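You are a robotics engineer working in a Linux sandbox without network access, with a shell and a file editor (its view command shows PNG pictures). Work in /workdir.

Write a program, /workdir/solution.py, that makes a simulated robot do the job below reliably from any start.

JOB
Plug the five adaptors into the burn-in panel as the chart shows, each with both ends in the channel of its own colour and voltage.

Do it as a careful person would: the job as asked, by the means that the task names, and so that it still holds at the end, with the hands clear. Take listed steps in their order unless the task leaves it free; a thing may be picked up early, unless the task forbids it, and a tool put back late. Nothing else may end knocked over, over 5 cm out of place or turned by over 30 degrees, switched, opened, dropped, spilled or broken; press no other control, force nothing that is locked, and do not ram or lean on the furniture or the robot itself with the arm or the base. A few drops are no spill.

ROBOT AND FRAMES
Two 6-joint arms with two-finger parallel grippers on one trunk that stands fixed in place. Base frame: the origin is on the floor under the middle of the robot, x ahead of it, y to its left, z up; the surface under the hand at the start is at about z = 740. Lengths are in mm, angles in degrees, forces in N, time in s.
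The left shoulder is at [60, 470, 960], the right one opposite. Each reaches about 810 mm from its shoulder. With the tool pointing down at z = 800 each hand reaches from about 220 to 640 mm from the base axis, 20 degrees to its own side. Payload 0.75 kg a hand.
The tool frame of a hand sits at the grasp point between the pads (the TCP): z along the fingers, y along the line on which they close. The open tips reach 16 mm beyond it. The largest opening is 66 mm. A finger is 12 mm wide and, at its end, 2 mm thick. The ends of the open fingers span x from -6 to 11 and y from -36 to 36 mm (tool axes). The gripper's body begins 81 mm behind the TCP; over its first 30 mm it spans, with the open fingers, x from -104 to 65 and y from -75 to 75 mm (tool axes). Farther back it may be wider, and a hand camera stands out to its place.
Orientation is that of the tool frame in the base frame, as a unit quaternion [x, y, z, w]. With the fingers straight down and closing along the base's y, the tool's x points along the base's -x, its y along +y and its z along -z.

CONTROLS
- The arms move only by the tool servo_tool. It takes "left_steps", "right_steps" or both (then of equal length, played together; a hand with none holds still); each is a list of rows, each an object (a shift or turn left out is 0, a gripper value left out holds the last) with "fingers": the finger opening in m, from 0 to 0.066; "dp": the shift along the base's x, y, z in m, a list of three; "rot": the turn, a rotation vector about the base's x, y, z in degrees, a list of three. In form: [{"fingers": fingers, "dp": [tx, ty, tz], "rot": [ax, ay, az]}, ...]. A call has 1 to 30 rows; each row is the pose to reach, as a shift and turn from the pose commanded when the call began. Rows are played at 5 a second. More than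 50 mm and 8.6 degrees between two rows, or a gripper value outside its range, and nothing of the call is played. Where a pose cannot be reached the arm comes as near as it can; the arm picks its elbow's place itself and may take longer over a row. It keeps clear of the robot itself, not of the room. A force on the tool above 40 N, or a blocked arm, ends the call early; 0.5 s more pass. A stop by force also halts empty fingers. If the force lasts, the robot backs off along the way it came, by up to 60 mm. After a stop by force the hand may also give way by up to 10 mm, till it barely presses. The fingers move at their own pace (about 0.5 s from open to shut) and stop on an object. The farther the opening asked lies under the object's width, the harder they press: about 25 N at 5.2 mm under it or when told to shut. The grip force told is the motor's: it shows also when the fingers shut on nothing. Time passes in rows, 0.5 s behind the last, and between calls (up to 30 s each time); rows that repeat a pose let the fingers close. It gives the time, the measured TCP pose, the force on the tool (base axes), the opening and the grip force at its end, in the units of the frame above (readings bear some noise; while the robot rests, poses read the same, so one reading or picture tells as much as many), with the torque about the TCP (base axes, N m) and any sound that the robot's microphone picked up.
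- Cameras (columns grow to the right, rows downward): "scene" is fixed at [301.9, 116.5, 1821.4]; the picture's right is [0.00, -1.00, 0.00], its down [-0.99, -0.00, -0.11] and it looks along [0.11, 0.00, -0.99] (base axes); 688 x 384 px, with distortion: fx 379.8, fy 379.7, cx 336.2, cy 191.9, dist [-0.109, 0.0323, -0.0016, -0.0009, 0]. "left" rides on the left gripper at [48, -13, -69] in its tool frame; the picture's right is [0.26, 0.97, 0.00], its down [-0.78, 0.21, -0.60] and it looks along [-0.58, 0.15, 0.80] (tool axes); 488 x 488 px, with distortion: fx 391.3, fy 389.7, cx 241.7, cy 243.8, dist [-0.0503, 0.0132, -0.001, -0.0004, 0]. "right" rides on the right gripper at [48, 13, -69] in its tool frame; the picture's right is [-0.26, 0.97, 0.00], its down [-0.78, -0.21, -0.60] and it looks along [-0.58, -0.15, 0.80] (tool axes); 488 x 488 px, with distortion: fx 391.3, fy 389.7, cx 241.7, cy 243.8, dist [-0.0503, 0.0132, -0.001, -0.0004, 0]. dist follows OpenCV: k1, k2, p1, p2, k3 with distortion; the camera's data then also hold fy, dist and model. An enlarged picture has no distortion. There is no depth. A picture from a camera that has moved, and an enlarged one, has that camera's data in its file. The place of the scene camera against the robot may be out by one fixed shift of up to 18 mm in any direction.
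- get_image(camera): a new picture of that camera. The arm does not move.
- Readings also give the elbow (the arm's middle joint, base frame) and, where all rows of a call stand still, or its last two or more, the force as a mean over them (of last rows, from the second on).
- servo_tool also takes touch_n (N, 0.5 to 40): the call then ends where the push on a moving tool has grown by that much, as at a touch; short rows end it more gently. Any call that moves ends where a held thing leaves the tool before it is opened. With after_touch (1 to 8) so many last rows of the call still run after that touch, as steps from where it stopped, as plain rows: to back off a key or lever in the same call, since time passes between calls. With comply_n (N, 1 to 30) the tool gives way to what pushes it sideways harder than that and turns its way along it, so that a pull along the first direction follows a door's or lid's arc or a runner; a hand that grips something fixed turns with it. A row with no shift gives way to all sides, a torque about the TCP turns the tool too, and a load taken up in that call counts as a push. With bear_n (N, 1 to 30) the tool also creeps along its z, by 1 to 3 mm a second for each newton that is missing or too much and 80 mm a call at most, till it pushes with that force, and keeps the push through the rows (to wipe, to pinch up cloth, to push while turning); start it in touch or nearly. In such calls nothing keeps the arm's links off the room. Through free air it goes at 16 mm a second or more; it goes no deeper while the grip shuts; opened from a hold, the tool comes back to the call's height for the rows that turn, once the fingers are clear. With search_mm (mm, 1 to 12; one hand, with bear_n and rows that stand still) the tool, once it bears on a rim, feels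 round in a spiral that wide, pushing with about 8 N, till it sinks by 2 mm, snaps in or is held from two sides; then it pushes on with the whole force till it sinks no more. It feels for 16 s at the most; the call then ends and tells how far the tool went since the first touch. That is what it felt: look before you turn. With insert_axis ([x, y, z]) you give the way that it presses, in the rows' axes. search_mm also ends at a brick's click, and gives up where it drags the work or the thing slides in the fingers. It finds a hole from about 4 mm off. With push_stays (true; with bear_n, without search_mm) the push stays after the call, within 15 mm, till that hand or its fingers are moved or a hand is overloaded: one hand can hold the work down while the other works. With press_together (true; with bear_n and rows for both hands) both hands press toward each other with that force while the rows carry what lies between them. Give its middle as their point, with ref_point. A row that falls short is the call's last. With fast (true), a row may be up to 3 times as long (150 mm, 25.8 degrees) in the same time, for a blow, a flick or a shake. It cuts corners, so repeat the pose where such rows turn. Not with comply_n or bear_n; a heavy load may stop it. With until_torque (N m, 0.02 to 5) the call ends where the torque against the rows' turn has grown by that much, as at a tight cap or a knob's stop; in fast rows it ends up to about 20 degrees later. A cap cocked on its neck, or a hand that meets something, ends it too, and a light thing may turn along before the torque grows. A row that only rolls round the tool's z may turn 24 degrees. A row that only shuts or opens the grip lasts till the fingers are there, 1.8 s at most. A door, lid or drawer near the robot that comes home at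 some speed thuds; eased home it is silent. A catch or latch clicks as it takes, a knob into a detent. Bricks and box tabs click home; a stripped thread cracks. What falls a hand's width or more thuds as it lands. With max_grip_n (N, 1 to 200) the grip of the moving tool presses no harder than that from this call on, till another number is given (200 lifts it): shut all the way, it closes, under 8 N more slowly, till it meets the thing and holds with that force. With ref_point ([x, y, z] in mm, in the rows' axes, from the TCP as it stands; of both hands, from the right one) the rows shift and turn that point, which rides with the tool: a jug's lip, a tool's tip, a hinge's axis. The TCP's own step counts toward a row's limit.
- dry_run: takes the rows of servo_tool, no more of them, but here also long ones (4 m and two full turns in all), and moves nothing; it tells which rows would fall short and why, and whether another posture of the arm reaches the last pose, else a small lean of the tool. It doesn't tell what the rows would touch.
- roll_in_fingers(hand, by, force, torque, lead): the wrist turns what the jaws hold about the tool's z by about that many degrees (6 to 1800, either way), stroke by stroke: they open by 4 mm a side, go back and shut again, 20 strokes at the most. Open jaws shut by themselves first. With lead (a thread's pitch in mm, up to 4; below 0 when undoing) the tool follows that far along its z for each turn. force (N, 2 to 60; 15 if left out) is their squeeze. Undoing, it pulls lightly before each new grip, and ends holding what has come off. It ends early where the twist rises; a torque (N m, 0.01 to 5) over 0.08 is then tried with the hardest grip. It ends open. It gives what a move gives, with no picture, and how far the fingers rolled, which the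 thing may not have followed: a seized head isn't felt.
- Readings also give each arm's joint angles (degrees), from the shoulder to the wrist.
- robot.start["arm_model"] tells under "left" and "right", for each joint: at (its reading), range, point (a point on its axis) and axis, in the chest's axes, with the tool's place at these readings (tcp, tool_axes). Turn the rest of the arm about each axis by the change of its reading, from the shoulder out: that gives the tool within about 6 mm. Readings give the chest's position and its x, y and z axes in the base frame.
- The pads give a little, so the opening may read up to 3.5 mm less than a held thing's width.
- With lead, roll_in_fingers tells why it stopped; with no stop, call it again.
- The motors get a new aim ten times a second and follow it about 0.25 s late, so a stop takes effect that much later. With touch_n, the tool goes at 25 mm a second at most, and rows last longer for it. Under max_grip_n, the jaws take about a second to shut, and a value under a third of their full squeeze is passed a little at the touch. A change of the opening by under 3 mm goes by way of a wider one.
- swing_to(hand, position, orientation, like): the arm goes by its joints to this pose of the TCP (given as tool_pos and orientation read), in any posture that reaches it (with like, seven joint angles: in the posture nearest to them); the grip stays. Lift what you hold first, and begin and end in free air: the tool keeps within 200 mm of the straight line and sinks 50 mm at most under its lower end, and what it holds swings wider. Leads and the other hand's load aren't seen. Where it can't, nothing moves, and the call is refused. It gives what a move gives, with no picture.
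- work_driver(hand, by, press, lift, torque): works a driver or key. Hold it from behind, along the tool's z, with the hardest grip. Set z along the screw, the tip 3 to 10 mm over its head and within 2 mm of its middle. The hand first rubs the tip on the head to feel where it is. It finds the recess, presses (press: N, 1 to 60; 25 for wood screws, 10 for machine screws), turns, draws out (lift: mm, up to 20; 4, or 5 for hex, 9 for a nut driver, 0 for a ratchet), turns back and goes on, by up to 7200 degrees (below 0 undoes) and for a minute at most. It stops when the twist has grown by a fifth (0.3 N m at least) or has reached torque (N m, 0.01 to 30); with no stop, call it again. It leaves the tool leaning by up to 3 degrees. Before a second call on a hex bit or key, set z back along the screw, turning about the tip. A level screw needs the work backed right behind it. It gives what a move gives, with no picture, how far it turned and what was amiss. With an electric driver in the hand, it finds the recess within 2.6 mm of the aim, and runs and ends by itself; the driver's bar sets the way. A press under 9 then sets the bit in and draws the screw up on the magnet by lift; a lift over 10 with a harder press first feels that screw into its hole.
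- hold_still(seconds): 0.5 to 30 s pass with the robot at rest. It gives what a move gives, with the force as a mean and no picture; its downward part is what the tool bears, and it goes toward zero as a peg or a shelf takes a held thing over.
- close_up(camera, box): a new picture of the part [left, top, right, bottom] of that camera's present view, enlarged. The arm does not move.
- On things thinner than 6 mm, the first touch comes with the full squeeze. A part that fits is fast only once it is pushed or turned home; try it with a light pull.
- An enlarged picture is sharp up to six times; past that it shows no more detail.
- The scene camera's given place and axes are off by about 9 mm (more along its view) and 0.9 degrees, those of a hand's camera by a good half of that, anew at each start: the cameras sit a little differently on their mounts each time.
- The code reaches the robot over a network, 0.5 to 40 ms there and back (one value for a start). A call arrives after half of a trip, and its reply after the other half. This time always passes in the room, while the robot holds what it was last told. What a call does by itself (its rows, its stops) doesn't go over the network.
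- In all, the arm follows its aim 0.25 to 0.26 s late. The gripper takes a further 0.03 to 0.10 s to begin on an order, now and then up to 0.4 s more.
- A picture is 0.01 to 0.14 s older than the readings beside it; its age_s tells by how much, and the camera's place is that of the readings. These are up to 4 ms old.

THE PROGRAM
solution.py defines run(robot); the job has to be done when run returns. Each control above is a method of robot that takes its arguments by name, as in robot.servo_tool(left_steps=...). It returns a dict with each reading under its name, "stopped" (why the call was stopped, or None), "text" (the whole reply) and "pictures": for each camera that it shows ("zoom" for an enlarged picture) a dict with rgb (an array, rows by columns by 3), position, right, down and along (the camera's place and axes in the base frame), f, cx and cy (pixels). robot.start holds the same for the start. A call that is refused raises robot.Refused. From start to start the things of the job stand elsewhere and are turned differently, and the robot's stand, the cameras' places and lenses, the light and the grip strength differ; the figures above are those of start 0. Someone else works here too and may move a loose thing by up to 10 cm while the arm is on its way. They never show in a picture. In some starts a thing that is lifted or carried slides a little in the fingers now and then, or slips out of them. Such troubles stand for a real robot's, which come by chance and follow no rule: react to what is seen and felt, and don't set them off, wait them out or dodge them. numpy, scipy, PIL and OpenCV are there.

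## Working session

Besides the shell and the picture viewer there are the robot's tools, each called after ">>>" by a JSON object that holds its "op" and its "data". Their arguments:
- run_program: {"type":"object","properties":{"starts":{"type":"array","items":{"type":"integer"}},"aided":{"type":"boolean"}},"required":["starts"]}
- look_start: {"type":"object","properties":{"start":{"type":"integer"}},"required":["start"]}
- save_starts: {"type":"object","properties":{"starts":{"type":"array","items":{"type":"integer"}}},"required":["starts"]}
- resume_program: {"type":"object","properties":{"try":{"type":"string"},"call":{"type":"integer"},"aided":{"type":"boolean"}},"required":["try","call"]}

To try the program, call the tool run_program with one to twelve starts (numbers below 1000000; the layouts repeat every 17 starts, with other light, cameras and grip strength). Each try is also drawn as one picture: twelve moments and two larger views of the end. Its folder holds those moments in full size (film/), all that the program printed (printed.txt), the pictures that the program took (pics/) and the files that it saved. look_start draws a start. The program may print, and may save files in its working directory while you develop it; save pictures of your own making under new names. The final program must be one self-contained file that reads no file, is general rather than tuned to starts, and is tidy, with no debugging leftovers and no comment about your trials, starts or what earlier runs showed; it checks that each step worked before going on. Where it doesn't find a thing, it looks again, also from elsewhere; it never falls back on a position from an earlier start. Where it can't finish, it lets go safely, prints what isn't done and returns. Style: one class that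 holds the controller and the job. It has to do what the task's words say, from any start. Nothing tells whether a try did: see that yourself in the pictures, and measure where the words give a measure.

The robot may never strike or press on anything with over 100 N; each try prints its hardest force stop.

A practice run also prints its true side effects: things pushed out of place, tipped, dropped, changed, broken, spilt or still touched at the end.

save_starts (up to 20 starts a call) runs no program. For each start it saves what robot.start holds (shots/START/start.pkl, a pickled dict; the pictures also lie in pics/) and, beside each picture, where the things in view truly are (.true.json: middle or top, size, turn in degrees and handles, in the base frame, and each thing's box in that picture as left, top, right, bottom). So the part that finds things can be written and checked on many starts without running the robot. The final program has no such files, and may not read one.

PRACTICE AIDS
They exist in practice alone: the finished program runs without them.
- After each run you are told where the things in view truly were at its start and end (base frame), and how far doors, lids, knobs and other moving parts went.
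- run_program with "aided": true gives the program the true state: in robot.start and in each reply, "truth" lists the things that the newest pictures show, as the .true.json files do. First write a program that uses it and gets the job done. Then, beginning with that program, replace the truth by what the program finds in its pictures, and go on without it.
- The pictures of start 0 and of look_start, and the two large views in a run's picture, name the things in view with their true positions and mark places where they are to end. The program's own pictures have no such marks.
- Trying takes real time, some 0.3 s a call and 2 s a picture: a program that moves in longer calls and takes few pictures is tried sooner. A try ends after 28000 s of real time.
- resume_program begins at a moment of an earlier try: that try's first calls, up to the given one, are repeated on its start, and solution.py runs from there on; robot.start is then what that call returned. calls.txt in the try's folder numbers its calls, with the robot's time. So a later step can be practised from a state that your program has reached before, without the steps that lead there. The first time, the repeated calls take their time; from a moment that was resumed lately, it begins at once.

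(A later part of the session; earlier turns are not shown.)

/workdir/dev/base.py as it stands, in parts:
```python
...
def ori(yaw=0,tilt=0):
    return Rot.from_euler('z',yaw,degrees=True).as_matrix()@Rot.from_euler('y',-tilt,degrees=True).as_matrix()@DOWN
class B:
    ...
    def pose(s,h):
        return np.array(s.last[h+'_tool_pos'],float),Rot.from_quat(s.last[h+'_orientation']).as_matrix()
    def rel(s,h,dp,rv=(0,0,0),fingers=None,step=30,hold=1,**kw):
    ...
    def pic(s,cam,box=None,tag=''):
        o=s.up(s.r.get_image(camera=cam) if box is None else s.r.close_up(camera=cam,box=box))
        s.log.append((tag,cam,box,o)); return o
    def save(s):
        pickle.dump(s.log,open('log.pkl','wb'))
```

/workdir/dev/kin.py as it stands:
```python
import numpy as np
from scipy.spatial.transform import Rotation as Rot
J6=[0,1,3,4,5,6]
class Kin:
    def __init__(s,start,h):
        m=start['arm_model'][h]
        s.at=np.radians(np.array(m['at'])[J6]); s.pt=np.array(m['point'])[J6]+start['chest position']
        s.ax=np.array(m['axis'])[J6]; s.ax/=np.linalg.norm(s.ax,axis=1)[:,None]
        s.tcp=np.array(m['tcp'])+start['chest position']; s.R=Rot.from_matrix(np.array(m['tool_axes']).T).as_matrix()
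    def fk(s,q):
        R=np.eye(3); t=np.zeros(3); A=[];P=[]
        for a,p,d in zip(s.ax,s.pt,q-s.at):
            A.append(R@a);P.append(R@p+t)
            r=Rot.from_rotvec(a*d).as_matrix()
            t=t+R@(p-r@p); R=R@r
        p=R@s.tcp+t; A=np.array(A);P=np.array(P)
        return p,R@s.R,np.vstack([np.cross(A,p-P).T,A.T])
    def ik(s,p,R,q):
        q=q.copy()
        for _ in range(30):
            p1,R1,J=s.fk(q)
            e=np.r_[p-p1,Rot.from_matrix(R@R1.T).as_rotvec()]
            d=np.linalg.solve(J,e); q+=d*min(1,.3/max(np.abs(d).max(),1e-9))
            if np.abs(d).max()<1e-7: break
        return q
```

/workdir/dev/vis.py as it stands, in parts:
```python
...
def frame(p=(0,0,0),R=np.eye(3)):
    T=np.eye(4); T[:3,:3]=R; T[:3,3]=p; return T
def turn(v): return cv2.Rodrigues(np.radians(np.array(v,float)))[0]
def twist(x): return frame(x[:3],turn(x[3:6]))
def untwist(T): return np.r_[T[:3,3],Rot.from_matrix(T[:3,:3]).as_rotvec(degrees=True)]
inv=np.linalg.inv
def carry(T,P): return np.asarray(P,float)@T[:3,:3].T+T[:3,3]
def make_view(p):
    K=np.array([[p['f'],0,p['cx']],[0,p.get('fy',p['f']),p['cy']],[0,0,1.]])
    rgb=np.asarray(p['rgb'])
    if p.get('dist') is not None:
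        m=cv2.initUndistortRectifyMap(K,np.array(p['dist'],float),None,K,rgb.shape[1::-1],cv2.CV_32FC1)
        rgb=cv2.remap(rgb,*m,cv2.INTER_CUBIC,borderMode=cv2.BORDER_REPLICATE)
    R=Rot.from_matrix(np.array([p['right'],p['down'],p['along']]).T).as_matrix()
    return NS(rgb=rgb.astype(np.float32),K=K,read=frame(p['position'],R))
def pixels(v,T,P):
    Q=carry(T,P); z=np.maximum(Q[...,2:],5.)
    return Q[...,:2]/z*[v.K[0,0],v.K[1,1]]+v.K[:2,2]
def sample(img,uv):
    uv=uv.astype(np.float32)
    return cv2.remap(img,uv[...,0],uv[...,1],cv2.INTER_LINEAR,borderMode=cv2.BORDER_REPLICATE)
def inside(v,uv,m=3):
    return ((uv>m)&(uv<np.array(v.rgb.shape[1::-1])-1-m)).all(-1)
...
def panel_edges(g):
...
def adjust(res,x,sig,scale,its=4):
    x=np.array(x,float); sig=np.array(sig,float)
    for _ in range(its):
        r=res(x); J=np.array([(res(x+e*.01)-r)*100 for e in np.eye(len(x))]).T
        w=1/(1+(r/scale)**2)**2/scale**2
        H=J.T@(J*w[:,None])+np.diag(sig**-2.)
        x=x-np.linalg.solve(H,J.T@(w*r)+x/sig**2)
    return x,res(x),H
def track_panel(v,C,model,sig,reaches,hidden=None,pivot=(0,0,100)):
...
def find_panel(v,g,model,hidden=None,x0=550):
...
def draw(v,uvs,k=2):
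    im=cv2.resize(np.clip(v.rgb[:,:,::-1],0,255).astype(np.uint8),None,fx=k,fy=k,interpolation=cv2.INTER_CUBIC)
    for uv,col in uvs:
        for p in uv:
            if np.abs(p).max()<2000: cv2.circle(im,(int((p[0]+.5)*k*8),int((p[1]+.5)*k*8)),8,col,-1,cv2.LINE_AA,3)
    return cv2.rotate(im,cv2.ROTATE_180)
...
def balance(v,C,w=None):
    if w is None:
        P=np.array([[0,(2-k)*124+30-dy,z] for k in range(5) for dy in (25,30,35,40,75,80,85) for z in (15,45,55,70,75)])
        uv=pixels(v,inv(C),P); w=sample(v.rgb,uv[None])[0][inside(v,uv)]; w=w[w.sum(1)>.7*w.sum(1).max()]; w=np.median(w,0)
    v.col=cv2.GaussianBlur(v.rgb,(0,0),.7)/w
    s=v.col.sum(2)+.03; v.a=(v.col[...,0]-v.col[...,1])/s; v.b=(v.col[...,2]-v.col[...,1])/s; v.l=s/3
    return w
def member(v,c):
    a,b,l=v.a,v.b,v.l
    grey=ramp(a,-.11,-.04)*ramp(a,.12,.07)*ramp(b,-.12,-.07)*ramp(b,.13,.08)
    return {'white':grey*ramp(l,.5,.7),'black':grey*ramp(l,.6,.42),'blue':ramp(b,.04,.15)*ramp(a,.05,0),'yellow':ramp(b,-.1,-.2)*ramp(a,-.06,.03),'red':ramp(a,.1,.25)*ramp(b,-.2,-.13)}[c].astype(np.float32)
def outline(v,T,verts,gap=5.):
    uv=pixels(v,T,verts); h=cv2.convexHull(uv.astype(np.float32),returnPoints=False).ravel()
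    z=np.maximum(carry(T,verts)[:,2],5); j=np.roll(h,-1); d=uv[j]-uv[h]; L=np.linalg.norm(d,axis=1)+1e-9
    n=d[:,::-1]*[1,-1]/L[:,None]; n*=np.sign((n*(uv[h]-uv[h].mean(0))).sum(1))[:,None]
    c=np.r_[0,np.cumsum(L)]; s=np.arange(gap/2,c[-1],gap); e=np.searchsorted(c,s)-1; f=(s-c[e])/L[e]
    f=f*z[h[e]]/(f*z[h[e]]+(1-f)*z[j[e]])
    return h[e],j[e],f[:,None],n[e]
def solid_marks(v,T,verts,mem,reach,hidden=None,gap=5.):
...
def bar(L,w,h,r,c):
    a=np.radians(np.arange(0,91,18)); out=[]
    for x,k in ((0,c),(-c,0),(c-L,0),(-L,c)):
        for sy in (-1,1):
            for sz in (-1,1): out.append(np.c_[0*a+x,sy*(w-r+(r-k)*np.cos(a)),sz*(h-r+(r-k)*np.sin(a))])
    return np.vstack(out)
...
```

View /workdir/v/a.png

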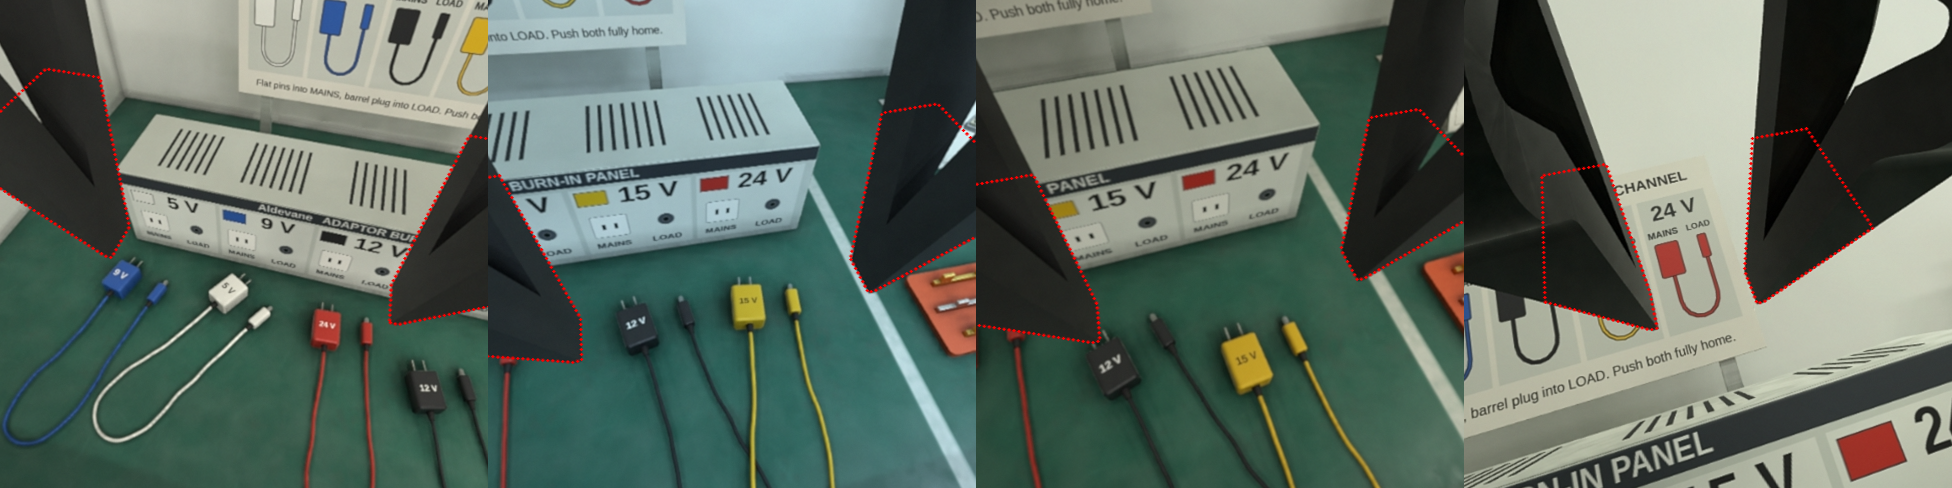

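```bash
cd /workdir/dev; cat >> vis.py <<'E'
def finger_solid(side,width,length=35.):
    return np.array([[x,side*(width/2+y),-d] for d in (0,length) for y,k in ((.29+.076*d,.31),(2.07+.38*d,.22)) for x in (-5.05-.31*d,5.05+k*d)])
def cover(v,solids,grow):
    m=np.zeros(v.rgb.shape[:2],np.uint8)
    for T,V in solids:
        if (carry(T,V)[:,2]>5).any(): cv2.fillConvexPoly(m,cv2.convexHull(np.clip(pixels(v,T,V),-9999,9999).astype(np.int32)),1)
    return cv2.dilate(m,np.ones((2*grow+1,)*2,np.uint8))
def fit_solids(v,place,solids,mem,sig,reaches,hidden=None,keep=None):
    x=np.zeros(len(sig))
    for reach in reaches:
        P,N,Tg,total=[],[],[],0
        for V in solids:
            (i,j,f),n,tg,ok=solid_marks(v,place(x),V,mem,reach,hidden)
            use=keep(i,j) if keep else np.ones(len(i),bool); ok&=use; total+=use.sum()
            P.append((V[i]*(1-f)+V[j]*f)[ok]); N.append(n[ok]); Tg.append(tg[ok])
        P,N,Tg=map(np.vstack,(P,N,Tg))
        if len(P)<6: return x,0,0,None
        x,r,H=adjust(lambda x:((pixels(v,place(x),P)-Tg)*N).sum(1),x,sig,max(.8,reach/3))
    good=abs(r)<1.3
    return x,good.sum(),good.sum()/total,Tg[good]
def fit_fingers(v,M,width):
    x,n,fr,tg=fit_solids(v,lambda x:inv(frame(x[:3])@M@twist(np.r_[0,0,0,x[3:]])),[finger_solid(s,width) for s in(-1,1)],member(v,'black'),[4,4,4,.3,.3,.3],(45,35,25,18,12,8,5,3,2),keep=lambda i,j:(i<4)|(j<4))
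    return frame(x[:3])@M@twist(np.r_[0,0,0,x[3:]]),fr
DIM={'mains':(42,16,12,3,1),'load':(28,6.5,6.5,3,1)}
def ground(v,C,xs,ys,z):
    X,Y=np.meshgrid(xs,ys,indexing='ij'); P=np.stack([X,Y,0*X+z],-1); uv=pixels(v,inv(C),P)
    return uv,inside(v,uv,0)&(carry(inv(C),P)[...,2]>20)
def lying(kind,x,y,yaw,z0=0):
    return frame((x,y,DIM[kind][2]+z0),turn((0,0,yaw)))@frame((DIM[kind][0]/2,0,0))
def find_plug(v,C,colour,kind,hidden):
    L,w,h=DIM[kind][:3]; V=bar(*DIM[kind]); eye=C[:3,3]
    mem=member(v,colour); free=1-hidden.astype(np.float32)
    xs=np.arange(-330,0,2.); ys=np.arange(-420,420,2.)
    uv,ok=ground(v,C,xs,ys,h); top=sample(mem*free,uv)*ok
    blur=cv2.GaussianBlur(top.astype(np.float32),(0,0),w/3.5)
    blur-=.7*cv2.GaussianBlur(top.astype(np.float32),(0,0),w)
    pk=np.argwhere((blur==cv2.dilate(blur,np.ones((int(w)|1,)*2)))&(blur>.2)); pk=pk[np.argsort(-blur[tuple(pk.T)])][:8]
    found=[]
    for i,j in pk:
        c=np.array([xs[i],ys[j],h]); R=int(L*.8+h*1.2); g=np.arange(-R-12,R+13.)
        uv,ok=ground(v,C,c[0]+g,c[1]+g,h); vis=(sample(free,uv)*ok).astype(np.float32); img=(sample(mem,uv)-.5)*2*vis
        best=(-9,)
        for yaw in range(-90,90,10):
            P=carry(lying(kind,c[0],c[1],yaw),V); Q=eye+(P-eye)*((h-eye[2])/(P[:,2:]-eye[2]))
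            t=np.zeros((2*R+1,)*2,np.uint8); cv2.fillConvexPoly(t,cv2.convexHull(np.round((Q[:,1::-1]-c[1::-1]+R)*8).astype(np.int32)),1,shift=3)
            ring=cv2.dilate(t,np.ones((9,9)))-t
            m=cv2.matchTemplate(img,(t/t.sum()-ring/ring.sum()).astype(np.float32)/2,cv2.TM_CCORR)
            a,b=np.unravel_index(m.argmax(),m.shape)
            best=max(best,(m[a,b],c[0]+a-12,c[1]+b-12,yaw))
        if best[0]>.5: found.append(best)
    out=[]
    for sc,x,y,yaw in sorted(found,reverse=True)[:3]:
        px=v.K[0,0]/np.linalg.norm(eye-[x,y,h])
        d,n,fr,tg=fit_solids(v,lambda d:inv(C)@lying(kind,x+d[0],y+d[1],yaw+d[2]),[V],mem,[5,5,10],(2+3*px,2+px,2),hidden)
        out.append((sc+fr,sc,fr,x+d[0],y+d[1],yaw+d[2]))
    return sorted(out,reverse=True)
E
cat > det.py <<'E'
from vis import *
import json,time
S=pickle.load(open('starts.pkl','rb')); model=panel_edges(G); res=[]; keep=[]
COL=['white','blue','black','yellow','red']
for i,c,v,C,w,tr in S:
    s=pickle.load(open(f'../shots/{i}/start.pkl','rb')); balance(v,C)
    M=frame((-2.3,0,-17.5))@inv(frame(s[c+'_tool_pos'],Rot.from_quat(s[c+'_orientation']).as_matrix()))@v.read
    M2,fr=fit_fingers(v,M,66)
    hid=cover(v,[(inv(M2),finger_solid(k,66,70)) for k in(-1,1)],4)
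    C,n,fr2,_=track_panel(v,C,model,[10,10,10,3,3,3],(3,2),hid)
    hid|=cover(v,[(inv(C),np.array([[x,y,z] for x in(0,120) for y in(-320,320) for z in(0,135)]))],1)
    ts=[t for t in json.load(open(f'../shots/{i}/pics/000_scene.true.json'))['things'] if t['name'] in('mains adaptor','barrel plug')]
    line=f'{i}{c[0]} {fr:.2f} {fr2:.2f}'; t0=time.time()
    for k,col in enumerate(COL):
        for q,kind in enumerate(DIM):
            t=ts[2*k+q]; yaw=t['yaw']+90; ctr=np.array(t['centre'][:2])-(8,5)[q]*np.array([np.cos(np.radians(yaw)),np.sin(np.radians(yaw))])
            f=find_plug(v,C,col,kind,hid)
            if f:
                e=np.r_[ctr-f[0][3:5],yaw-f[0][5]]; good=np.linalg.norm(e[:2]-[545,130])<25
                if good and f[0][0]>1.5: res.append((i,k,q,*f[0][3:],*ctr,yaw)); keep.append((v,C,hid,col,kind,f[0][3:]))
                line+=f' {"" if good else "!!"}{col[:3]}{q}:{f[0][1]:.2f}/{f[0][2]:.2f}'
    print(line)
res=np.array(res); pickle.dump((res,keep),open('det.pkl','wb'))
for i in range(17):
    r=res[res[:,0]==i]; A,inl=cv2.estimateAffinePartial2D(r[:,3:5].astype('f4'),r[:,6:8].astype('f4'),ransacReprojThreshold=30)
    print(i,A[:,2],np.round(np.hypot(*A[:,0]),4),np.round(np.degrees(np.arctan2(A[1,0],A[0,0])),2),np.abs(r[:,3:5]@A[:,:2].T+A[:,2]-r[:,6:8]).max(0),np.abs(r[:,8]-r[:,5]).max().round(1))
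E
python3 det.py
```

```text
0l 0.91 0.58 !!whi1:0.62/0.70 blu0:0.63/0.67 blu1:0.82/0.81
0r 0.97 1.00 !!whi1:0.62/0.69 bla0:0.67/0.86 bla1:0.72/0.94 yel0:0.89/0.97 yel1:0.85/0.87 !!red0:0.50/0.55 !!red1:0.54/0.64
1l 0.98 1.00 whi0:0.88/0.92 whi1:0.84/1.00 blu0:0.82/0.96 blu1:0.86/1.00 bla0:0.69/0.70 !!bla1:0.62/0.80 red0:0.82/0.96 red1:0.80/0.85
1r 0.98 1.00 !!whi1:0.59/0.79 bla0:0.73/0.85 bla1:0.73/0.81 yel0:0.87/0.97 !!yel1:0.50/0.56 red1:0.78/0.88
2l 0.99 1.00 whi0:0.88/0.92 whi1:0.82/0.86 blu0:0.84/0.96 blu1:0.85/0.83 red0:0.85/0.96 red1:0.76/0.75
2r 0.95 1.00 !!whi1:0.62/0.69 bla0:0.70/0.71 bla1:0.68/0.88 yel0:0.89/0.97 yel1:0.83/0.93 !!red0:0.53/0.73
3l 0.99 1.00 whi0:0.89/0.96 whi1:0.80/0.93 blu0:0.81/0.96 blu1:0.85/0.86 red0:0.73/0.95 !!red1:0.55/0.69
3r 0.97 1.00 !!whi1:0.51/0.71 bla0:0.78/0.97 bla1:0.72/0.87 yel0:0.92/0.94 red1:0.80/0.94
4l 0.89 1.00 blu0:0.84/0.97 blu1:0.90/0.84 red0:0.86/0.97 red1:0.66/1.00
4r 0.97 1.00 !!whi1:0.63/0.80 bla0:0.70/0.76 bla1:0.69/0.89 yel0:0.90/0.97 yel1:0.85/0.94 !!red0:0.52/0.79 !!red1:0.53/0.65
5l 0.91 1.00 whi0:0.90/0.96 whi1:0.76/0.85 blu0:0.82/0.96 blu1:0.85/0.83 red0:0.76/0.96 red1:0.79/0.93
5r 1.00 1.00 !!whi1:0.58/0.79 bla0:0.69/0.90 bla1:0.73/0.87 yel0:0.84/0.96 yel1:0.81/0.86 !!red1:0.53/0.35
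6l 0.96 1.00 whi0:0.89/0.96 whi1:0.83/0.79 blu0:0.83/0.96 blu1:0.85/0.92 bla0:0.55/0.45 bla1:0.68/0.80 red0:0.84/0.96 red1:0.80/0.92
6r 0.97 1.00 !!whi1:0.64/0.75 bla0:0.71/0.68 bla1:0.73/0.89 yel0:0.92/1.00 yel1:0.87/1.00 !!red1:0.53/0.57
7l 0.96 1.00 !!whi1:0.61/0.70 blu0:0.81/0.94 blu1:0.86/0.84
7r 0.95 1.00 !!whi1:0.60/0.80 bla0:0.63/0.66 bla1:0.74/0.90 yel0:0.89/0.97 yel1:0.86/0.83 !!red0:0.60/0.56 !!red1:0.52/0.59
8l 0.95 1.00 whi0:0.88/0.94 whi1:0.74/0.79 blu0:0.82/0.97 blu1:0.86/0.83 red0:0.83/0.97 !!red1:0.64/0.63
8r 0.97 1.00 !!whi1:0.63/0.72 bla0:0.76/0.78 bla1:0.72/0.89 yel0:0.93/0.94 yel1:0.86/0.94
9l 0.97 1.00 whi0:0.89/0.96 whi1:0.81/0.92 blu0:0.83/0.96 blu1:0.86/0.92 bla0:0.59/0.65 red0:0.85/0.92 !!red1:0.62/0.71
9r 0.92 1.00 !!whi1:0.52/0.71 bla0:0.59/0.72 bla1:0.75/0.74 yel0:0.92/1.00 yel1:0.86/0.84 !!red1:0.52/0.75
10l 0.98 1.00 whi0:0.88/0.93 whi1:0.83/0.93 blu0:0.82/0.92 blu1:0.85/0.85 red0:0.85/0.97 red1:0.81/0.94
10r 0.99 1.00 !!whi1:0.53/0.69 bla0:0.75/0.82 bla1:0.69/0.81 yel0:0.85/0.96 yel1:0.71/1.00
11l 0.97 1.00 whi0:0.87/0.93 whi1:0.73/0.69 blu0:0.83/0.96 blu1:0.86/0.87 red0:0.81/0.96 !!red1:0.65/0.75
11r 0.97 1.00 !!whi1:0.63/0.68 bla0:0.69/0.66 !!bla1:0.67/0.78 yel0:0.87/0.94 yel1:0.84/0.88
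12l 0.97 1.00 whi0:0.89/0.93 whi1:0.83/0.94 blu0:0.81/0.96 blu1:0.87/1.00 red0:0.84/0.94 red1:0.81/0.94
12r 0.97 1.00 !!whi1:0.62/0.69 bla0:0.71/0.80 bla1:0.70/0.93 yel0:0.88/0.96 yel1:0.83/0.71
13l 0.96 1.00 whi0:0.90/0.94 whi1:0.75/0.88 blu0:0.85/0.96 blu1:0.85/0.86 red1:0.61/1.00
13r 0.95 1.00 !!whi1:0.63/0.74 bla0:0.66/0.66 !!bla1:0.64/0.78 yel0:0.93/0.94 yel1:0.85/1.00 !!red1:0.53/1.00
14l 0.98 1.00 whi0:0.87/0.93 whi1:0.83/0.87 blu0:0.85/0.96 blu1:0.89/1.00 red0:0.61/0.95 red1:0.81/0.88
14r 1.00 1.00 !!whi1:0.59/0.75 bla0:0.71/0.78 bla1:0.70/0.94 yel0:0.88/0.97 yel1:0.85/0.87 red1:0.82/0.89
15l 0.94 1.00 whi0:0.88/0.96 whi1:0.81/0.85 blu0:0.86/0.96 blu1:0.88/1.00 !!bla1:0.61/0.62 red0:0.84/0.96 red1:0.81/0.93
15r 1.00 1.00 !!whi1:0.58/0.74 bla0:0.75/0.82 bla1:0.68/0.75 yel0:0.88/0.97 yel1:0.82/0.94
16l 0.98 1.00 whi0:0.88/0.93 whi1:0.81/0.88 blu0:0.82/0.93 blu1:0.86/0.88 red0:0.69/1.00 !!red1:0.51/0.58
16r 0.99 1.00 !!whi1:0.62/0.79 bla0:0.74/0.76 bla1:0.75/0.84 yel0:0.86/0.94 yel1:0.60/0.91 red1:0.72/0.89
0 [535.56 128.51] 0.9846 0.94 [1.68 1.27] 1.1
1 [540.73 130.43] 1.0024 0.19 [1.71 0.41] 6.4
2 [540.5  130.21] 1.0019 0.09 [2.06 0.91] 2.4
3 [540.33 130.01] 1.0029 0.14 [3.46 1.2 ] 2.7
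4 [539.99 130.12] 1.0012 0.01 [1.09 1.12] 4.0
5 [540.17 130.03] 1.0025 0.09 [2.79 0.95] 4.3
6 [540.43 129.96] 1.0027 0.04 [2.48 0.72] 6.2
7 [540.36 129.38] 1.0 -0.04 [0.36 0.76] 2.5
8 [540.   130.03] 1.0012 0.16 [1.16 0.58] 7.6
9 [540.2  129.95] 1.0021 0.07 [1.15 0.6 ] 6.1
10 [540.63 129.85] 1.0024 0.09 [2.02 0.78] 4.4
11 [540.55 129.54] 1.0011 0.04 [0.33 0.58] 2.2
12 [540.34 130.21] 1.0019 0.15 [1.42 0.43] 2.3
13 [539.86 129.64] 1.0025 -0.0 [2.19 0.63] 2.4
14 [540.29 130.34] 1.0026 0.12 [2.59 1.39] 4.2
15 [540.11 130.04] 1.0017 0.1 [3.04 0.78] 3.1
16 [539.75 130.08] 0.9991 -0.1 [2.09 0.85] 5.9
```

```bash
cd /workdir/dev; cat > dims.py <<'E'
from vis import *
S=pickle.load(open('starts.pkl','rb')); model=panel_edges(G); g,fits=pickle.load(open('fits2.pkl','rb'))
res,keep=pickle.load(open('det.pkl','rb')); COL=['white','blue','black','yellow','red']
items=[list(k) for k in keep[::3]]
Ms={}
for i,c,v,C,w,tr in S[:2]:
    s=pickle.load(open(f'../shots/{i}/start.pkl','rb')); balance(v,C)
    Ms[c]=fit_fingers(v,frame((-2.3,0,-17.5))@inv(frame(s[c+'_tool_pos'],Rot.from_quat(s[c+'_orientation']).as_matrix()))@v.read,66)[0]
near=[]
for nm,v,C,m in fits:
    if not nm.startswith('00'): continue
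    c='left' if nm in('003_6','003_7') else 'right'
    hid=cover(v,[(inv(Ms[c]),finger_solid(k,66,70)) for k in(-1,1)],4)
    C,n,fr,_=track_panel(v,C,model,[10,10,10,3,3,3],(5,3,2),hid); balance(v,C); print(nm,n,fr)
    if fr<.85: continue
    hid|=cover(v,[(inv(C),np.array([[x,y,z] for x in(0,120) for y in(-320,320) for z in(0,135)]))],1)
    for col in COL:
        for kind in DIM:
            f=find_plug(v,C,col,kind,hid)
            if f and f[0][1]>.66: near.append([v,C,hid,col,kind,f[0][3:]]); print('  ',col,kind,np.array(f[0])+[0,0,0,540,130,0])
items+=near
p=np.array([42,3,1,28,3,1,0,16,6.5]); NP=len(p); p0=p.copy(); sp=np.array([2,2,1,2,2,1,2,.3,.3]); X=np.array([k[5] for k in items])
def geo(p,kind,x):
    d=(p[0],p[7],p[7]-4,p[1],p[2]) if kind=='mains' else (p[3],p[8],p[8],p[4],p[5])
    return frame((x[0],x[1],DIM[kind][2]+p[6]),turn((0,0,x[2])))@frame((d[0]/2,0,0)),bar(*d)
mems=[member(k[0],k[3]) for k in items]
for reach in (4,3,3,2,2):
    H=np.diag(np.r_[sp,np.full(X.size,100.)]**-2.); gr=H@np.r_[p-p0,0*X.ravel()]; rs=[]
    for q,(v,C,hid,col,kind,_) in enumerate(items):
        T,V=geo(p,kind,X[q]); (i,j,f),n,tg,ok=solid_marks(v,inv(C)@T,V,mems[q],reach,hid); i,j,f,n,tg=i[ok],j[ok],f[ok],n[ok],tg[ok]
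        def res(x):
            T,V=geo(x[:NP],kind,x[NP:]); return ((pixels(v,inv(C)@T,V[i]*(1-f)+V[j]*f)-tg)*n).sum(1)
        x=np.r_[p,X[q]]; r=res(x); J=np.array([(res(x+e*1e-3)-r)*1e3 for e in np.eye(len(x))]).T; sc=max(.8,reach/3)
        wt=1/(1+(r/sc)**2)**2/sc**2; idx=np.r_[:NP,NP+3*q:NP+3*q+3]; H[np.ix_(idx,idx)]+=J.T@(J*wt[:,None]); gr[idx]+=J.T@(wt*r); rs.append(r)
    d=np.linalg.solve(H,gr); p=p-d[:NP]; X=X-d[NP:].reshape(-1,3); print(p,np.percentile(abs(np.concatenate(rs)),[50,90]))
ims={}
for q in range(len(items)-len(near),len(items)):
    v,C,hid,col,kind,_=items[q]; T,V=geo(p,kind,X[q]); T=inv(C)@T; i,j,f,n=outline(v,T,V); pts=pixels(v,T,V[i]*(1-f)+V[j]*f)
    pins=[[x,y,z] for x in(0,8,16) for y in(-6.35,6.35) for z in(-3.15,3.15)] if kind=='mains' else [[10,0,0],[10,0,1.7],[0,0,2.75]]
    ims.setdefault(id(v),[v,[]])[1].extend([(pts,(255,0,255)),(pixels(v,T,pins),(0,0,255))])
cv2.imwrite('../v/a.png',np.vstack([draw(*a,3)[900:] for a in list(ims.values())[:3]]))
E
python3 dims.py
```

```text
003_0 230 1.0
   black mains [  1.3    0.72   0.58 456.3   24.09 -21.58]
   black load [  1.54   0.74   0.8  440.05 -25.56 -22.96]
   yellow mains [  1.8    0.89   0.91 402.59 -82.87  12.18]
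   yellow load [   1.6     0.83    0.77  421.46 -131.16    8.28]
   red load [  1.62   0.76   0.86 440.32  85.49  -3.59]
003_6 255 1.0
   white mains [  1.77   0.84   0.93 454.41 264.21  -1.05]
   white load [  1.56   0.74   0.82 458.25 212.81  -3.27]
   blue load [  1.62   0.72   0.9  462.12 353.93  25.54]
003_7 177 1.0
   white mains [  1.34   0.74   0.6  452.41 263.26   0.55]
0031 176 1.0
   black load [  1.3    0.76   0.55 439.98 -25.42 -22.32]
0034 141 1.0
00411 124 1.0
00416 87 0.9886363636363636
[41.8   3.81  1.42 26.97  3.83  0.62 -0.12 15.86  6.25] [0.4  1.76]
[41.83  4.    1.54 26.48  3.98  0.41 -0.36 15.86  6.21] [0.15 0.93]
[41.86  4.08  1.57 26.16  4.    0.22 -0.56 15.87  6.19] [0.14 0.74]
[41.87  4.11  1.58 25.95  4.01  0.1  -0.65 15.87  6.18] [0.12 0.44]
[41.88  4.11  1.59 25.79  4.01  0.01 -0.69 15.88  6.17] [0.11 0.46]
```

View /workdir/v/a.png

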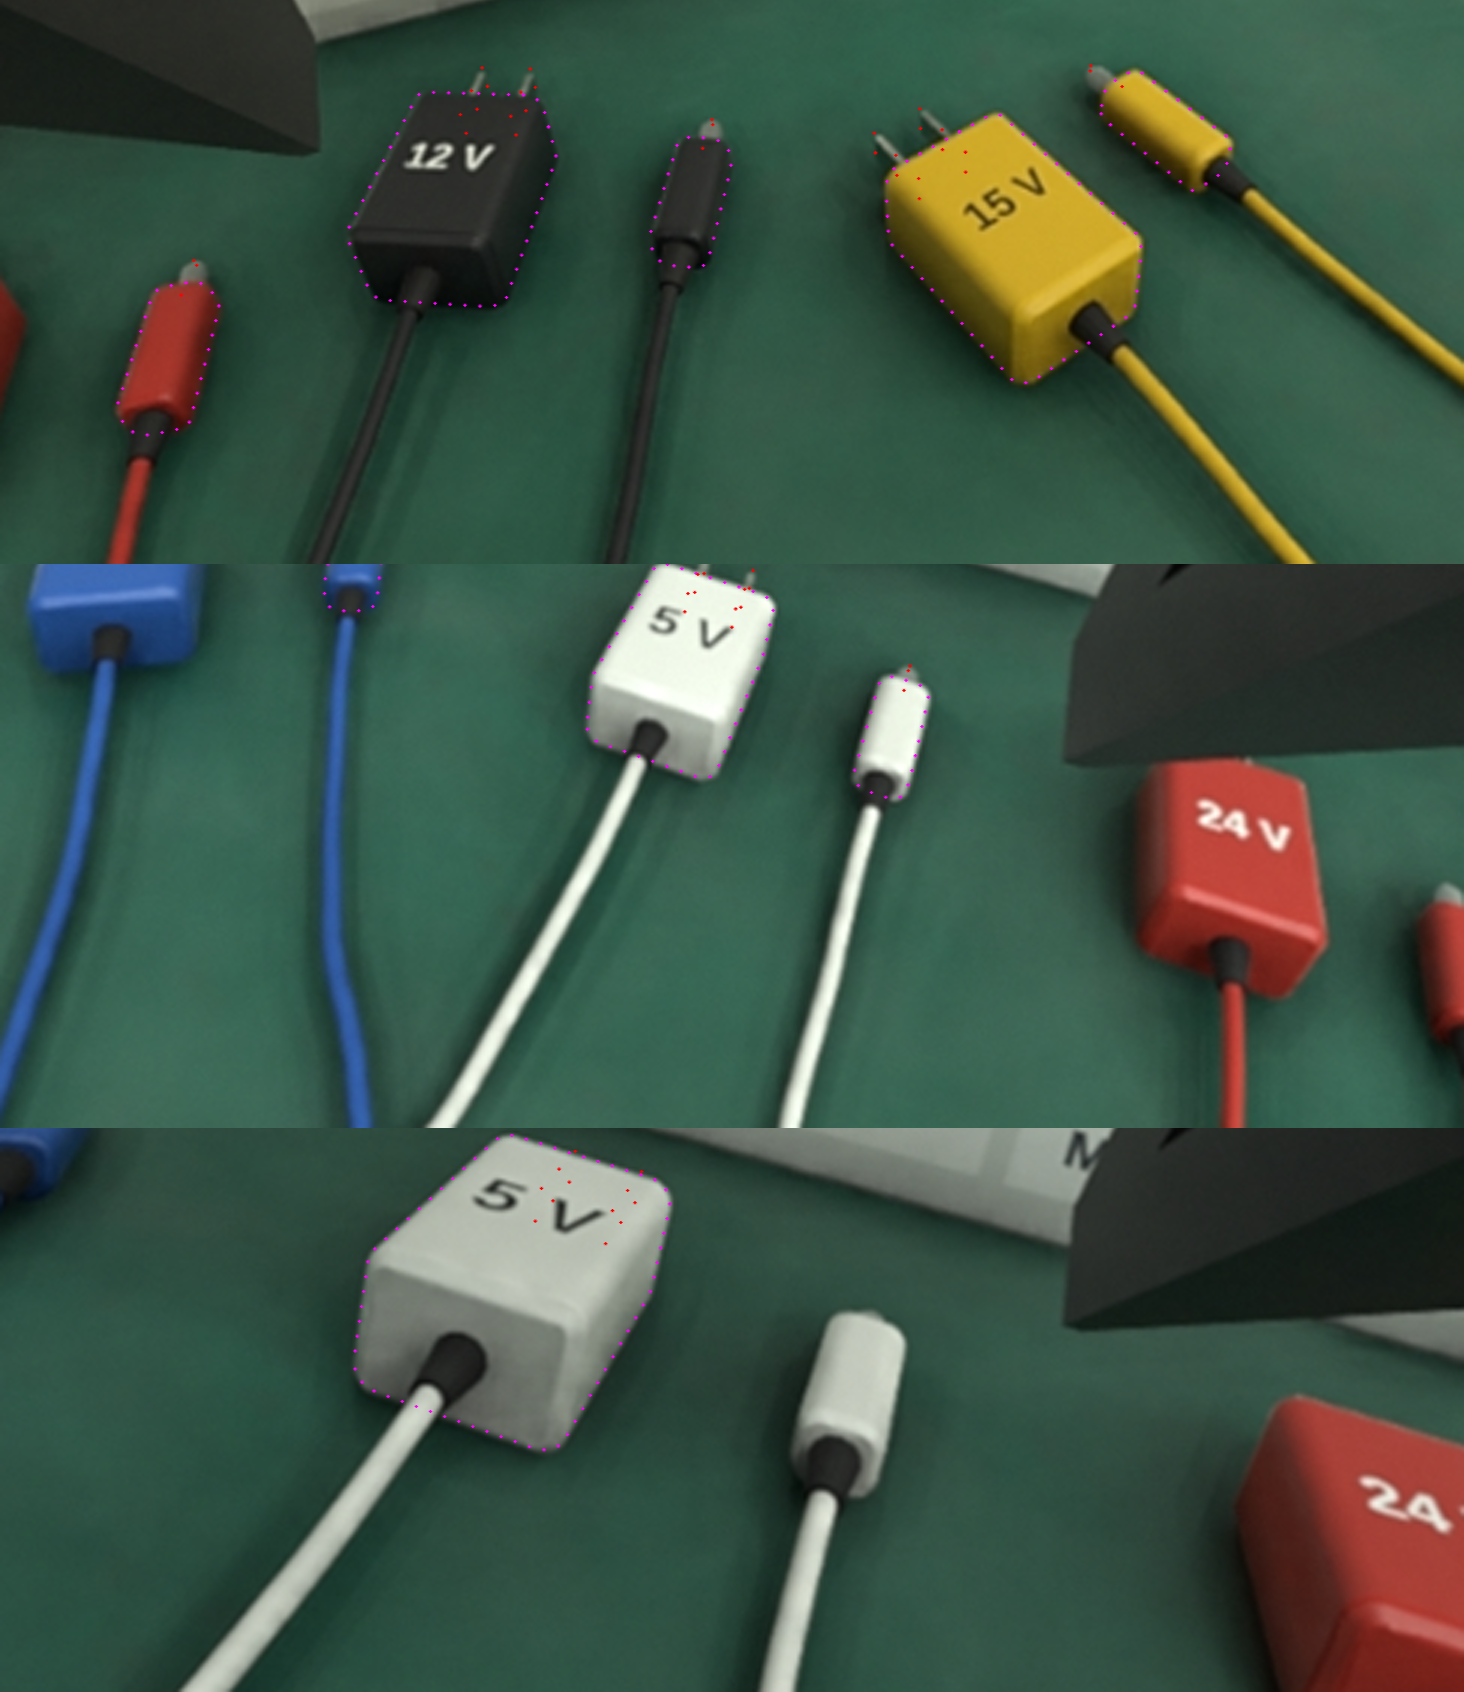

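```bash
cd /workdir/dev; cat > bias.py <<'E'
from vis import *
from kin import *
S=pickle.load(open('starts.pkl','rb')); model=panel_edges(G); g,fits=pickle.load(open('fits2.pkl','rb'))
W=frame((540,130,740.7)); Ms={}; D=[]
def bias(s,c,v,C,M0,M):
    k=Kin(s,c); T=v.read@inv(M0); q=k.ik(T[:3,3],T[:3,:3],k.at); U=W@C@inv(M)@frame((-2.3,0,-17.5)); return np.degrees(q),np.degrees(k.ik(U[:3,3],U[:3,:3],q)-q),U[:3,3]-T[:3,3]
for i,c,v,C,w,tr in S:
    s=pickle.load(open(f'../shots/{i}/start.pkl','rb')); balance(v,C)
    M0=inv(frame(s[c+'_tool_pos'],Rot.from_quat(s[c+'_orientation']).as_matrix()))@v.read
    M=fit_fingers(v,frame((-2.3,0,-17.5))@M0,66)[0]
    hid=cover(v,[(inv(M),finger_solid(k,66,70)) for k in(-1,1)],4)
    C,n,fr,_=track_panel(v,C,model,[10,10,10,3,3,3],(3,2),hid)
    b=bias(s,c,v,C,M0,M); D.append(np.r_[b[1],b[2]])
    if i==0: Ms[c]=(s,M0,M); print(c,*b)
D=np.array(D[1:]); print(D.mean(0),D.std(0))
for nm,v,C,m in fits:
    if not nm.startswith('00'): continue
    c='left' if nm in('003_6','003_7') else 'right'; s,M0,M=Ms[c]
    hid=cover(v,[(inv(M),finger_solid(k,66,70)) for k in(-1,1)],4)
    C,n,fr,_=track_panel(v,C,model,[10,10,10,3,3,3],(5,3,2),hid)
    print(nm,c,*bias(s,c,v,C,M0,M))
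E
python3 bias.py
```

```text
left [16.48  7.54 80.69 -0.1  93.04 16.31] [-0.68  3.76 -0.34 -0.39 -3.67  1.84] [ 20.59   0.41 -25.  ]
right [ 62.63  31.1   45.66   0.13 104.6   62.16] [ 1.3   0.51 -0.07 -2.85 -0.13  4.12] [-0.71  2.02 -3.81]
[-0.12 -0.26  0.52  0.26 -0.21  0.14 -0.98  0.02 -0.72] [1.15 1.09 1.55 2.3  1.92 2.05 2.26 4.34 1.51]
003_0 right [ 65.48  30.63  77.38 -20.2   64.35  72.85] [ 1.06  0.85 -0.54 -2.77  0.34  4.31] [-0.03  3.16 -1.87]
003_6 left [ 47.26  -2.47 126.68 -22.24  43.58  61.77] [ 1.39 -1.05  1.64 -0.58 -2.71  3.84] [-6.41 -7.44 -0.09]
003_7 left [ 46.86  16.12 130.21 -83.09  27.96 120.84] [ 1.36 -0.49  1.45 -0.03 -2.13  3.51] [-14.71  -7.47  -5.36]
0031 right [ 58.86  44.81  71.66 -25.84  53.65  72.39] [ 0.99  0.92 -0.95 -2.61  0.68  4.15] [-0.5   4.25 -1.16]
0034 right [ 62.81  48.02  77.85 -66.24  48.2  106.64] [ 0.81  0.73 -0.64 -1.82  0.29  3.16] [-2.78  7.27 -0.08]
00411 right [ 55.96  45.43  77.16 -49.72  44.34  88.7 ] [ 0.96  0.68 -0.57 -2.3   0.42  3.68] [-2.06  6.57  0.03]
00416 right [47.96 55.26 51.09 -7.82 67.63 50.36] [ 1.15  1.56 -2.44 -3.14  1.74  4.93] [ 0.64  2.86 -1.88]
```

```bash
cd /workdir; cat > dev/ctl.py <<'E'
BAND=np.radians([.15,.65,.3,.25,.3,.25])
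class Ctl(B):
    def __init__(s,robot):
        super().__init__(robot); s.kin={h:Kin(robot.start,h) for h in('left','right')}; s.slack={h:np.zeros(6) for h in s.kin}
    def q(s,h):
        return s.kin[h].ik(*s.pose(h),np.radians(np.array(s.last[h+'_joint angles'])[J6]))
    def step(s,h,p,R,**kw):
        k=s.kin[h]; q=s.q(h); e=k.ik(p,R,q)-q
        act=np.abs(e)>np.radians([.02,.03,.03,.1,.1,.15])
        want=np.where(act,np.sign(e)*BAND,s.slack[h]*.5); e=e*act
        pa,Ra,_=k.fk(q+s.slack[h]); pb,Rb,_=k.fk(q+e+want)
        o=s.rel(h,pb-pa,Rot.from_matrix(Rb@Ra.T).as_rotvec(degrees=True),**kw)
        q1=s.q(h); raw=q+e+want-q1; s.slack[h]=np.clip(raw,-BAND,BAND)
        return np.degrees(e),np.degrees(q1-q),np.degrees(raw)
E
cat dev/base.py dev/kin.py dev/ctl.py > solution.py; cat >> solution.py <<'E'
def run(robot):
    b=Ctl(robot); rec=[]; rng=np.random.default_rng(0)
    for h,spots in (('right',[[450,-60,810]]),('left',[[450,370,810],[450,120,810]])):
        for sp in spots:
            b.step(h,np.array(sp)+[0,0,60.],ori(0,20))
            for t in range(7):
                p=np.array(sp)+rng.uniform(-3,3,3)
                for it in range(4):
                    r=b.step(h,p,ori(0,20),hold=0); rec.append((h,t,it,b.pose(h)[0]-p,*r))
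                b.pic(h,tag=h)
        b.step(h,np.array([350,-200 if h=='right' else 300,1000.]),ori(0,0))
    pickle.dump((robot.start,rec),open('rec.pkl','wb')); b.save()
E
```

```text
(no output)
```

>>> {"op": "run_program", "data": {"starts": [5]}}

```text
start 5: the program ran to its end; ended at 77 s after 110 calls; force stops 0; side effects: none; picture: runs/006_start5/film.png
truly, at the start (base frame, mm): adaptor lead middle [327.0, 214.0, 743.0]; mains adaptor middle [454.0, 261.0, 752.0], turned -82.0 degrees; barrel plug middle [465.0, 210.0, 746.0], turned -82.0 degrees; adaptor lead middle [348.0, 389.0, 743.0]; mains adaptor middle [469.0, 447.0, 752.0], turned -76.0 degrees; barrel plug middle [485.0, 397.0, 746.0], turned -76.0 degrees; adaptor lead middle [342.0, 30.0, 743.0]; mains adaptor middle [473.0, 62.0, 752.0], turned -88.0 degrees; barrel plug middle [479.0, 11.0, 746.0], turned -88.0 degrees; adaptor lead middle [353.0, -69.0, 743.0]; mains adaptor middle [486.0, -52.0, 752.0], turned -94.0 degrees; barrel plug middle [486.0, -104.0, 746.0], turned -94.0 degrees; adaptor lead middle [300.0, 133.0, 743.0]; mains adaptor middle [431.0, 164.0, 752.0], turned -88.0 degrees; barrel plug middle [436.0, 112.0, 746.0], turned -88.0 degrees
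truly, at the end (base frame, mm): adaptor lead middle [327.0, 214.0, 743.0]; mains adaptor middle [454.0, 261.0, 752.0], turned -82.0 degrees; barrel plug middle [465.0, 210.0, 746.0], turned -82.0 degrees; adaptor lead middle [348.0, 389.0, 743.0]; mains adaptor middle [469.0, 447.0, 752.0], turned -76.0 degrees; adaptor lead middle [342.0, 30.0, 743.0]; mains adaptor middle [473.0, 62.0, 752.0], turned -88.0 degrees; barrel plug middle [479.0, 11.0, 746.0], turned -88.0 degrees; adaptor lead middle [353.0, -69.0, 743.0]; mains adaptor middle [486.0, -52.0, 752.0], turned -94.0 degrees; barrel plug middle [486.0, -104.0, 746.0], turned -94.0 degrees; adaptor lead middle [300.0, 133.0, 743.0]; mains adaptor middle [431.0, 164.0, 752.0], turned -88.0 degrees; barrel plug middle [436.0, 112.0, 746.0], turned -88.0 degrees; bus bar middle [358.0, -375.0, 755.0], turned -90.0 degrees; earth bar middle [390.0, -375.0, 753.0], turned -90.0 degrees
```

```bash
cd /workdir/dev; cat > an1.py <<'E'
from vis import *
import glob
d=sorted(glob.glob('../runs/*_start5'))[-1]
st,rec=pickle.load(open(d+'/rec.pkl','rb'))
for r in rec[:12]+rec[32:40]: print(*r)
E=np.array([r[3] for r in rec]).reshape(3,7,4,3); print(np.sqrt((E[:,1:]**2).mean(1)))
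model=panel_edges(G); last=None
for tag,c,box,o in pickle.load(open(d+'/log.pkl','rb')):
    v=make_view(o['pictures'][c])
    if last!=c:
        v0=make_view(st['pictures'][c]); C0=find_panel(v0,G,model)[0]; balance(v0,C0); M0=frame((-2.3,0,-17.5))@inv(frame(st[c+'_tool_pos'],Rot.from_quat(st[c+'_orientation']).as_matrix()))@v0.read
        M=fit_fingers(v0,M0,66)[0]; hid=cover(v,[(inv(M),finger_solid(k,66,70)) for k in(-1,1)],4); A=v0.read@inv(M0); Bt=C0@inv(M); last=c
    T=v.read@inv(M0); g=frame(Bt[:3,3]+T[:3,3]-A[:3,3],T[:3,:3]@A[:3,:3].T@Bt[:3,:3])
    C,n,fr,_=track_panel(v,g@M,model,[8,8,8,2,2,2],(30,20,14,10,6,4,3,2),hid)
    U=C@inv(M); print(c,n,round(fr,2),T[:3,3],U[:3,3]-T[:3,3]+[540,130,740.7],untwist(U@inv(T))[3:])
    if fr>.8: A,Bt=T,U
E
python3 an1.py
```

```text
right 0 0 [-2.22 -3.02 -2.05] [-0.11  5.55  2.18 -2.17 -7.27  4.06] [-0.15  5.05  3.59 -2.29 -8.13  4.1 ] [-0.1   1.16 -1.11 -0.13  0.56  0.2 ]
right 0 1 [-3.62 -3.82 -4.55] [ 0.05  0.51 -1.41  0.12  0.86 -0.  ] [ 0.03  0.3  -0.16  0.26  0.45  0.18] [ 0.17  0.86 -1.55  0.11  0.71 -0.08]
right 0 2 [ 0.78 -0.52 -1.15] [ 0.    0.21 -1.25 -0.14  0.41 -0.23] [ 0.05  0.38 -1.26 -0.63  0.34  0.11] [ 0.03  0.48 -0.29  0.25  0.37 -0.59]
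right 0 3 [ 0.08  0.98 -0.05] [-0.03 -0.17  0.    0.5   0.   -0.34] [ 0.01  0.02 -0.38  0.61  0.32 -0.31] [-0.19 -0.84  0.23  0.13 -0.17 -0.28]
right 1 0 [ 2.3  -1.88 -2.78] [ 0.5  -0.64  0.14 -0.    0.57  0.25] [ 0.17 -0.22 -0.14  0.06  0.62 -0.12] [ 0.48 -1.07  0.58  0.    0.25  0.62]
right 1 1 [0.7  1.32 2.72] [ 0.33 -0.42  0.28 -0.11 -0.    0.37] [ 0.45 -0.55  0.05 -0.43  0.06  0.71] [ 0.03 -0.52  0.53  0.07  0.07 -0.09]
right 1 2 [0.   2.42 2.02] [-0.12  0.13  0.23  0.32 -0.11 -0.34] [-0.02  0.01  0.07  0.45 -0.32 -0.43] [-0.25  0.77  0.46  0.12 -0.09 -0.16]
right 1 3 [-1.5  -0.28 -0.08] [-0.1   0.12  0.16 -0.13  0.21  0.  ] [ 0.01 -0.12  0.65 -0.24 -0.05  0.11] [-0.26  0.89 -0.19 -0.15  0.55 -0.18]
right 2 0 [-2.44 -1.58 -1.96] [-0.45  0.8  -1.1   0.18  0.2  -0.39] [-0.34  0.99 -1.19  0.33  1.02 -0.24] [-0.27  0.46 -0.21  0.1  -0.53 -0.41]
right 2 1 [ 0.56 -0.98 -2.76] [-0.12 -0.19  0.09 -0.15 -0.83 -0.16] [-0.17  0.1   0.12 -0.39 -0.96 -0.01] [-0.1  -0.94  0.27 -0.01 -0.17 -0.4 ]
right 2 2 [-0.54 -2.38 -1.26] [ 0.05 -0.29 -0.    0.24  0.13 -0.  ] [-0.03 -0.25  0.09  0.27  0.54 -0.06] [ 0.23 -0.69  0.05  0.22 -0.1  -0.07]
right 2 3 [ 0.16 -0.88 -0.46] [ 0.08 -0.04 -0.12 -0.   -0.4  -0.  ] [ 0.02 -0.02 -0.08 -0.02 -0.32 -0.05] [ 0.21 -0.67 -0.34  0.13 -0.38  0.01]
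left 1 0 [-0.09 -0.4   1.62] [ 0.32  0.23 -0.83  0.2   0.8  -0.19] [ 0.38 -0.06 -0.76  0.26  0.85  0.03] [ 0.1   0.94 -0.38  0.19  0.25 -0.47]
left 1 1 [-0.29 -0.7  -0.18] [-0.05  0.29 -0.08 -0.   -0.   -0.22] [-0.04  0.24  0.11  0.19 -0.44 -0.5 ] [-0.16  0.7  -0.49 -0.1   0.56  0.03]
left 1 2 [ 0.01  0.4  -0.78] [-0.    0.05 -0.19 -0.25  0.39  0.28] [-0.    0.16 -0.14 -0.72  0.27  0.13] [-0.07  0.53 -0.34  0.21  0.42  0.4 ]
left 1 3 [ 1.41 -0.5   1.12] [-0.   -0.12 -0.04  0.46  0.12  0.  ] [ 0.03 -0.03 -0.58  0.73  0.78 -0.13] [-0.07 -0.73  0.24 -0.02 -0.37  0.26]
left 2 0 [ 1.31 -2.91  0.8 ] [-0.44  0.44  0.24 -0.11 -0.95 -0.23] [-0.18  0.49  0.02  0.17 -1.15 -0.78] [-0.42  0.6   0.52 -0.53 -0.1   0.3 ]
left 2 1 [-0.19 -0.11  0.3 ] [-0.27 -0.05  0.22 -0.28  0.2   0.55] [-0.13 -0.04  0.05 -0.57  0.66  0.3 ] [-0.28 -0.66  0.47  0.04 -0.16  0.5 ]
left 2 2 [-0.09  0.29  0.3 ] [-0.13 -0.    0.17  0.29 -0.46  0.25] [-0.08 -0.06  0.19 -0.13 -0.37  0.89] [-0.2  -0.26  0.28  0.67 -0.39 -0.39]
left 2 3 [ 0.31  0.09 -0.9 ] [-0.05  0.05 -0.    0.42 -0.   -0.64] [-0.1   0.21 -0.02  0.43 -0.31 -0.32] [-0.1   0.49  0.16  0.24  0.16 -0.57]
[[[1.52 1.5  2.33]
  [0.55 0.84 1.66]
  [1.22 2.09 1.23]
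  [1.17 0.58 0.98]]

 [[1.13 1.83 0.9 ]
  [1.02 0.53 1.01]
  [0.6  0.21 0.87]
  [0.8  0.75 0.73]]

 [[1.21 1.75 2.03]
  [0.73 0.32 0.85]
  [1.15 1.35 1.27]
  [1.51 1.62 1.45]]]
right 118 1.0 [455.27 -60.58 790.71] [-1.03  0.04 -0.86] [-0.21  0.57 -0.92]
right 126 1.0 [449.87 -58.43 796.01] [-1.08  0.25 -0.93] [-0.19  0.51 -0.86]
right 121 1.0 [454.94 -59.43 793.21] [-0.94 -0.2  -0.71] [-0.25  0.61 -0.92]
right 114 1.0 [458.65 -58.83 790.94] [-0.72  0.18 -0.51] [-0.21  0.58 -0.93]
right 126 1.0 [457.35 -62.81 796.3 ] [-0.83 -0.04 -0.74] [-0.19  0.54 -0.89]
right 121 1.0 [451.45 -58.41 792.17] [-0.66 -0.19 -0.84] [-0.2   0.56 -0.87]
right 118 1.0 [453.36 -60.41 790.85] [-0.82  0.16 -0.89] [-0.21  0.51 -0.9 ]
left 94 0.99 [451.73 371.93 795.15] [-1.29  3.79 -3.3 ] [-0.5   0.97  3.02]
left 100 0.98 [455.37 368.9  796.96] [-1.4   3.81 -2.65] [-0.44  1.11  2.95]
left 84 0.91 [456.2  371.52 793.11] [-0.7   3.02 -3.01] [-0.38  0.98  3.41]
left 82 0.91 [453.37 368.63 790.62] [-0.48  3.12 -3.18] [-0.36  1.    3.51]
left 84 0.91 [455.29 371.81 792.66] [-0.73  3.27 -3.31] [-0.4   0.92  3.43]
left 96 0.98 [453.24 373.37 795.73] [-1.51  3.73 -2.83] [-0.45  0.93  2.95]
left 84 0.91 [453.19 370.03 792.71] [-0.74  3.57 -3.18] [-0.32  0.97  3.44]
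left 104 1.0 [454.6  122.07 792.08] [ 0.46  6.76 -3.23] [0.03 1.47 2.28]
left 100 1.0 [455.63 119.77 793.5 ] [ 0.53  6.86 -3.14] [0.02 1.49 2.27]
left 110 1.0 [448.65 124.44 792.96] [ 0.18  6.97 -3.25] [-0.05  1.46  2.15]
left 104 1.0 [452.31 121.54 790.52] [ 0.64  6.52 -3.07] [0.04 1.5  2.32]
left 101 1.0 [452.21 117.44 792.25] [ 0.36  6.61 -3.37] [-0.03  1.54  2.22]
left 99 1.0 [454.86 119.54 789.08] [ 0.6   6.68 -3.18] [0.05 1.54 2.36]
left 104 1.0 [449.77 120.79 787.9 ] [ 0.24  6.33 -3.06] [-0.    1.5   2.39]
```

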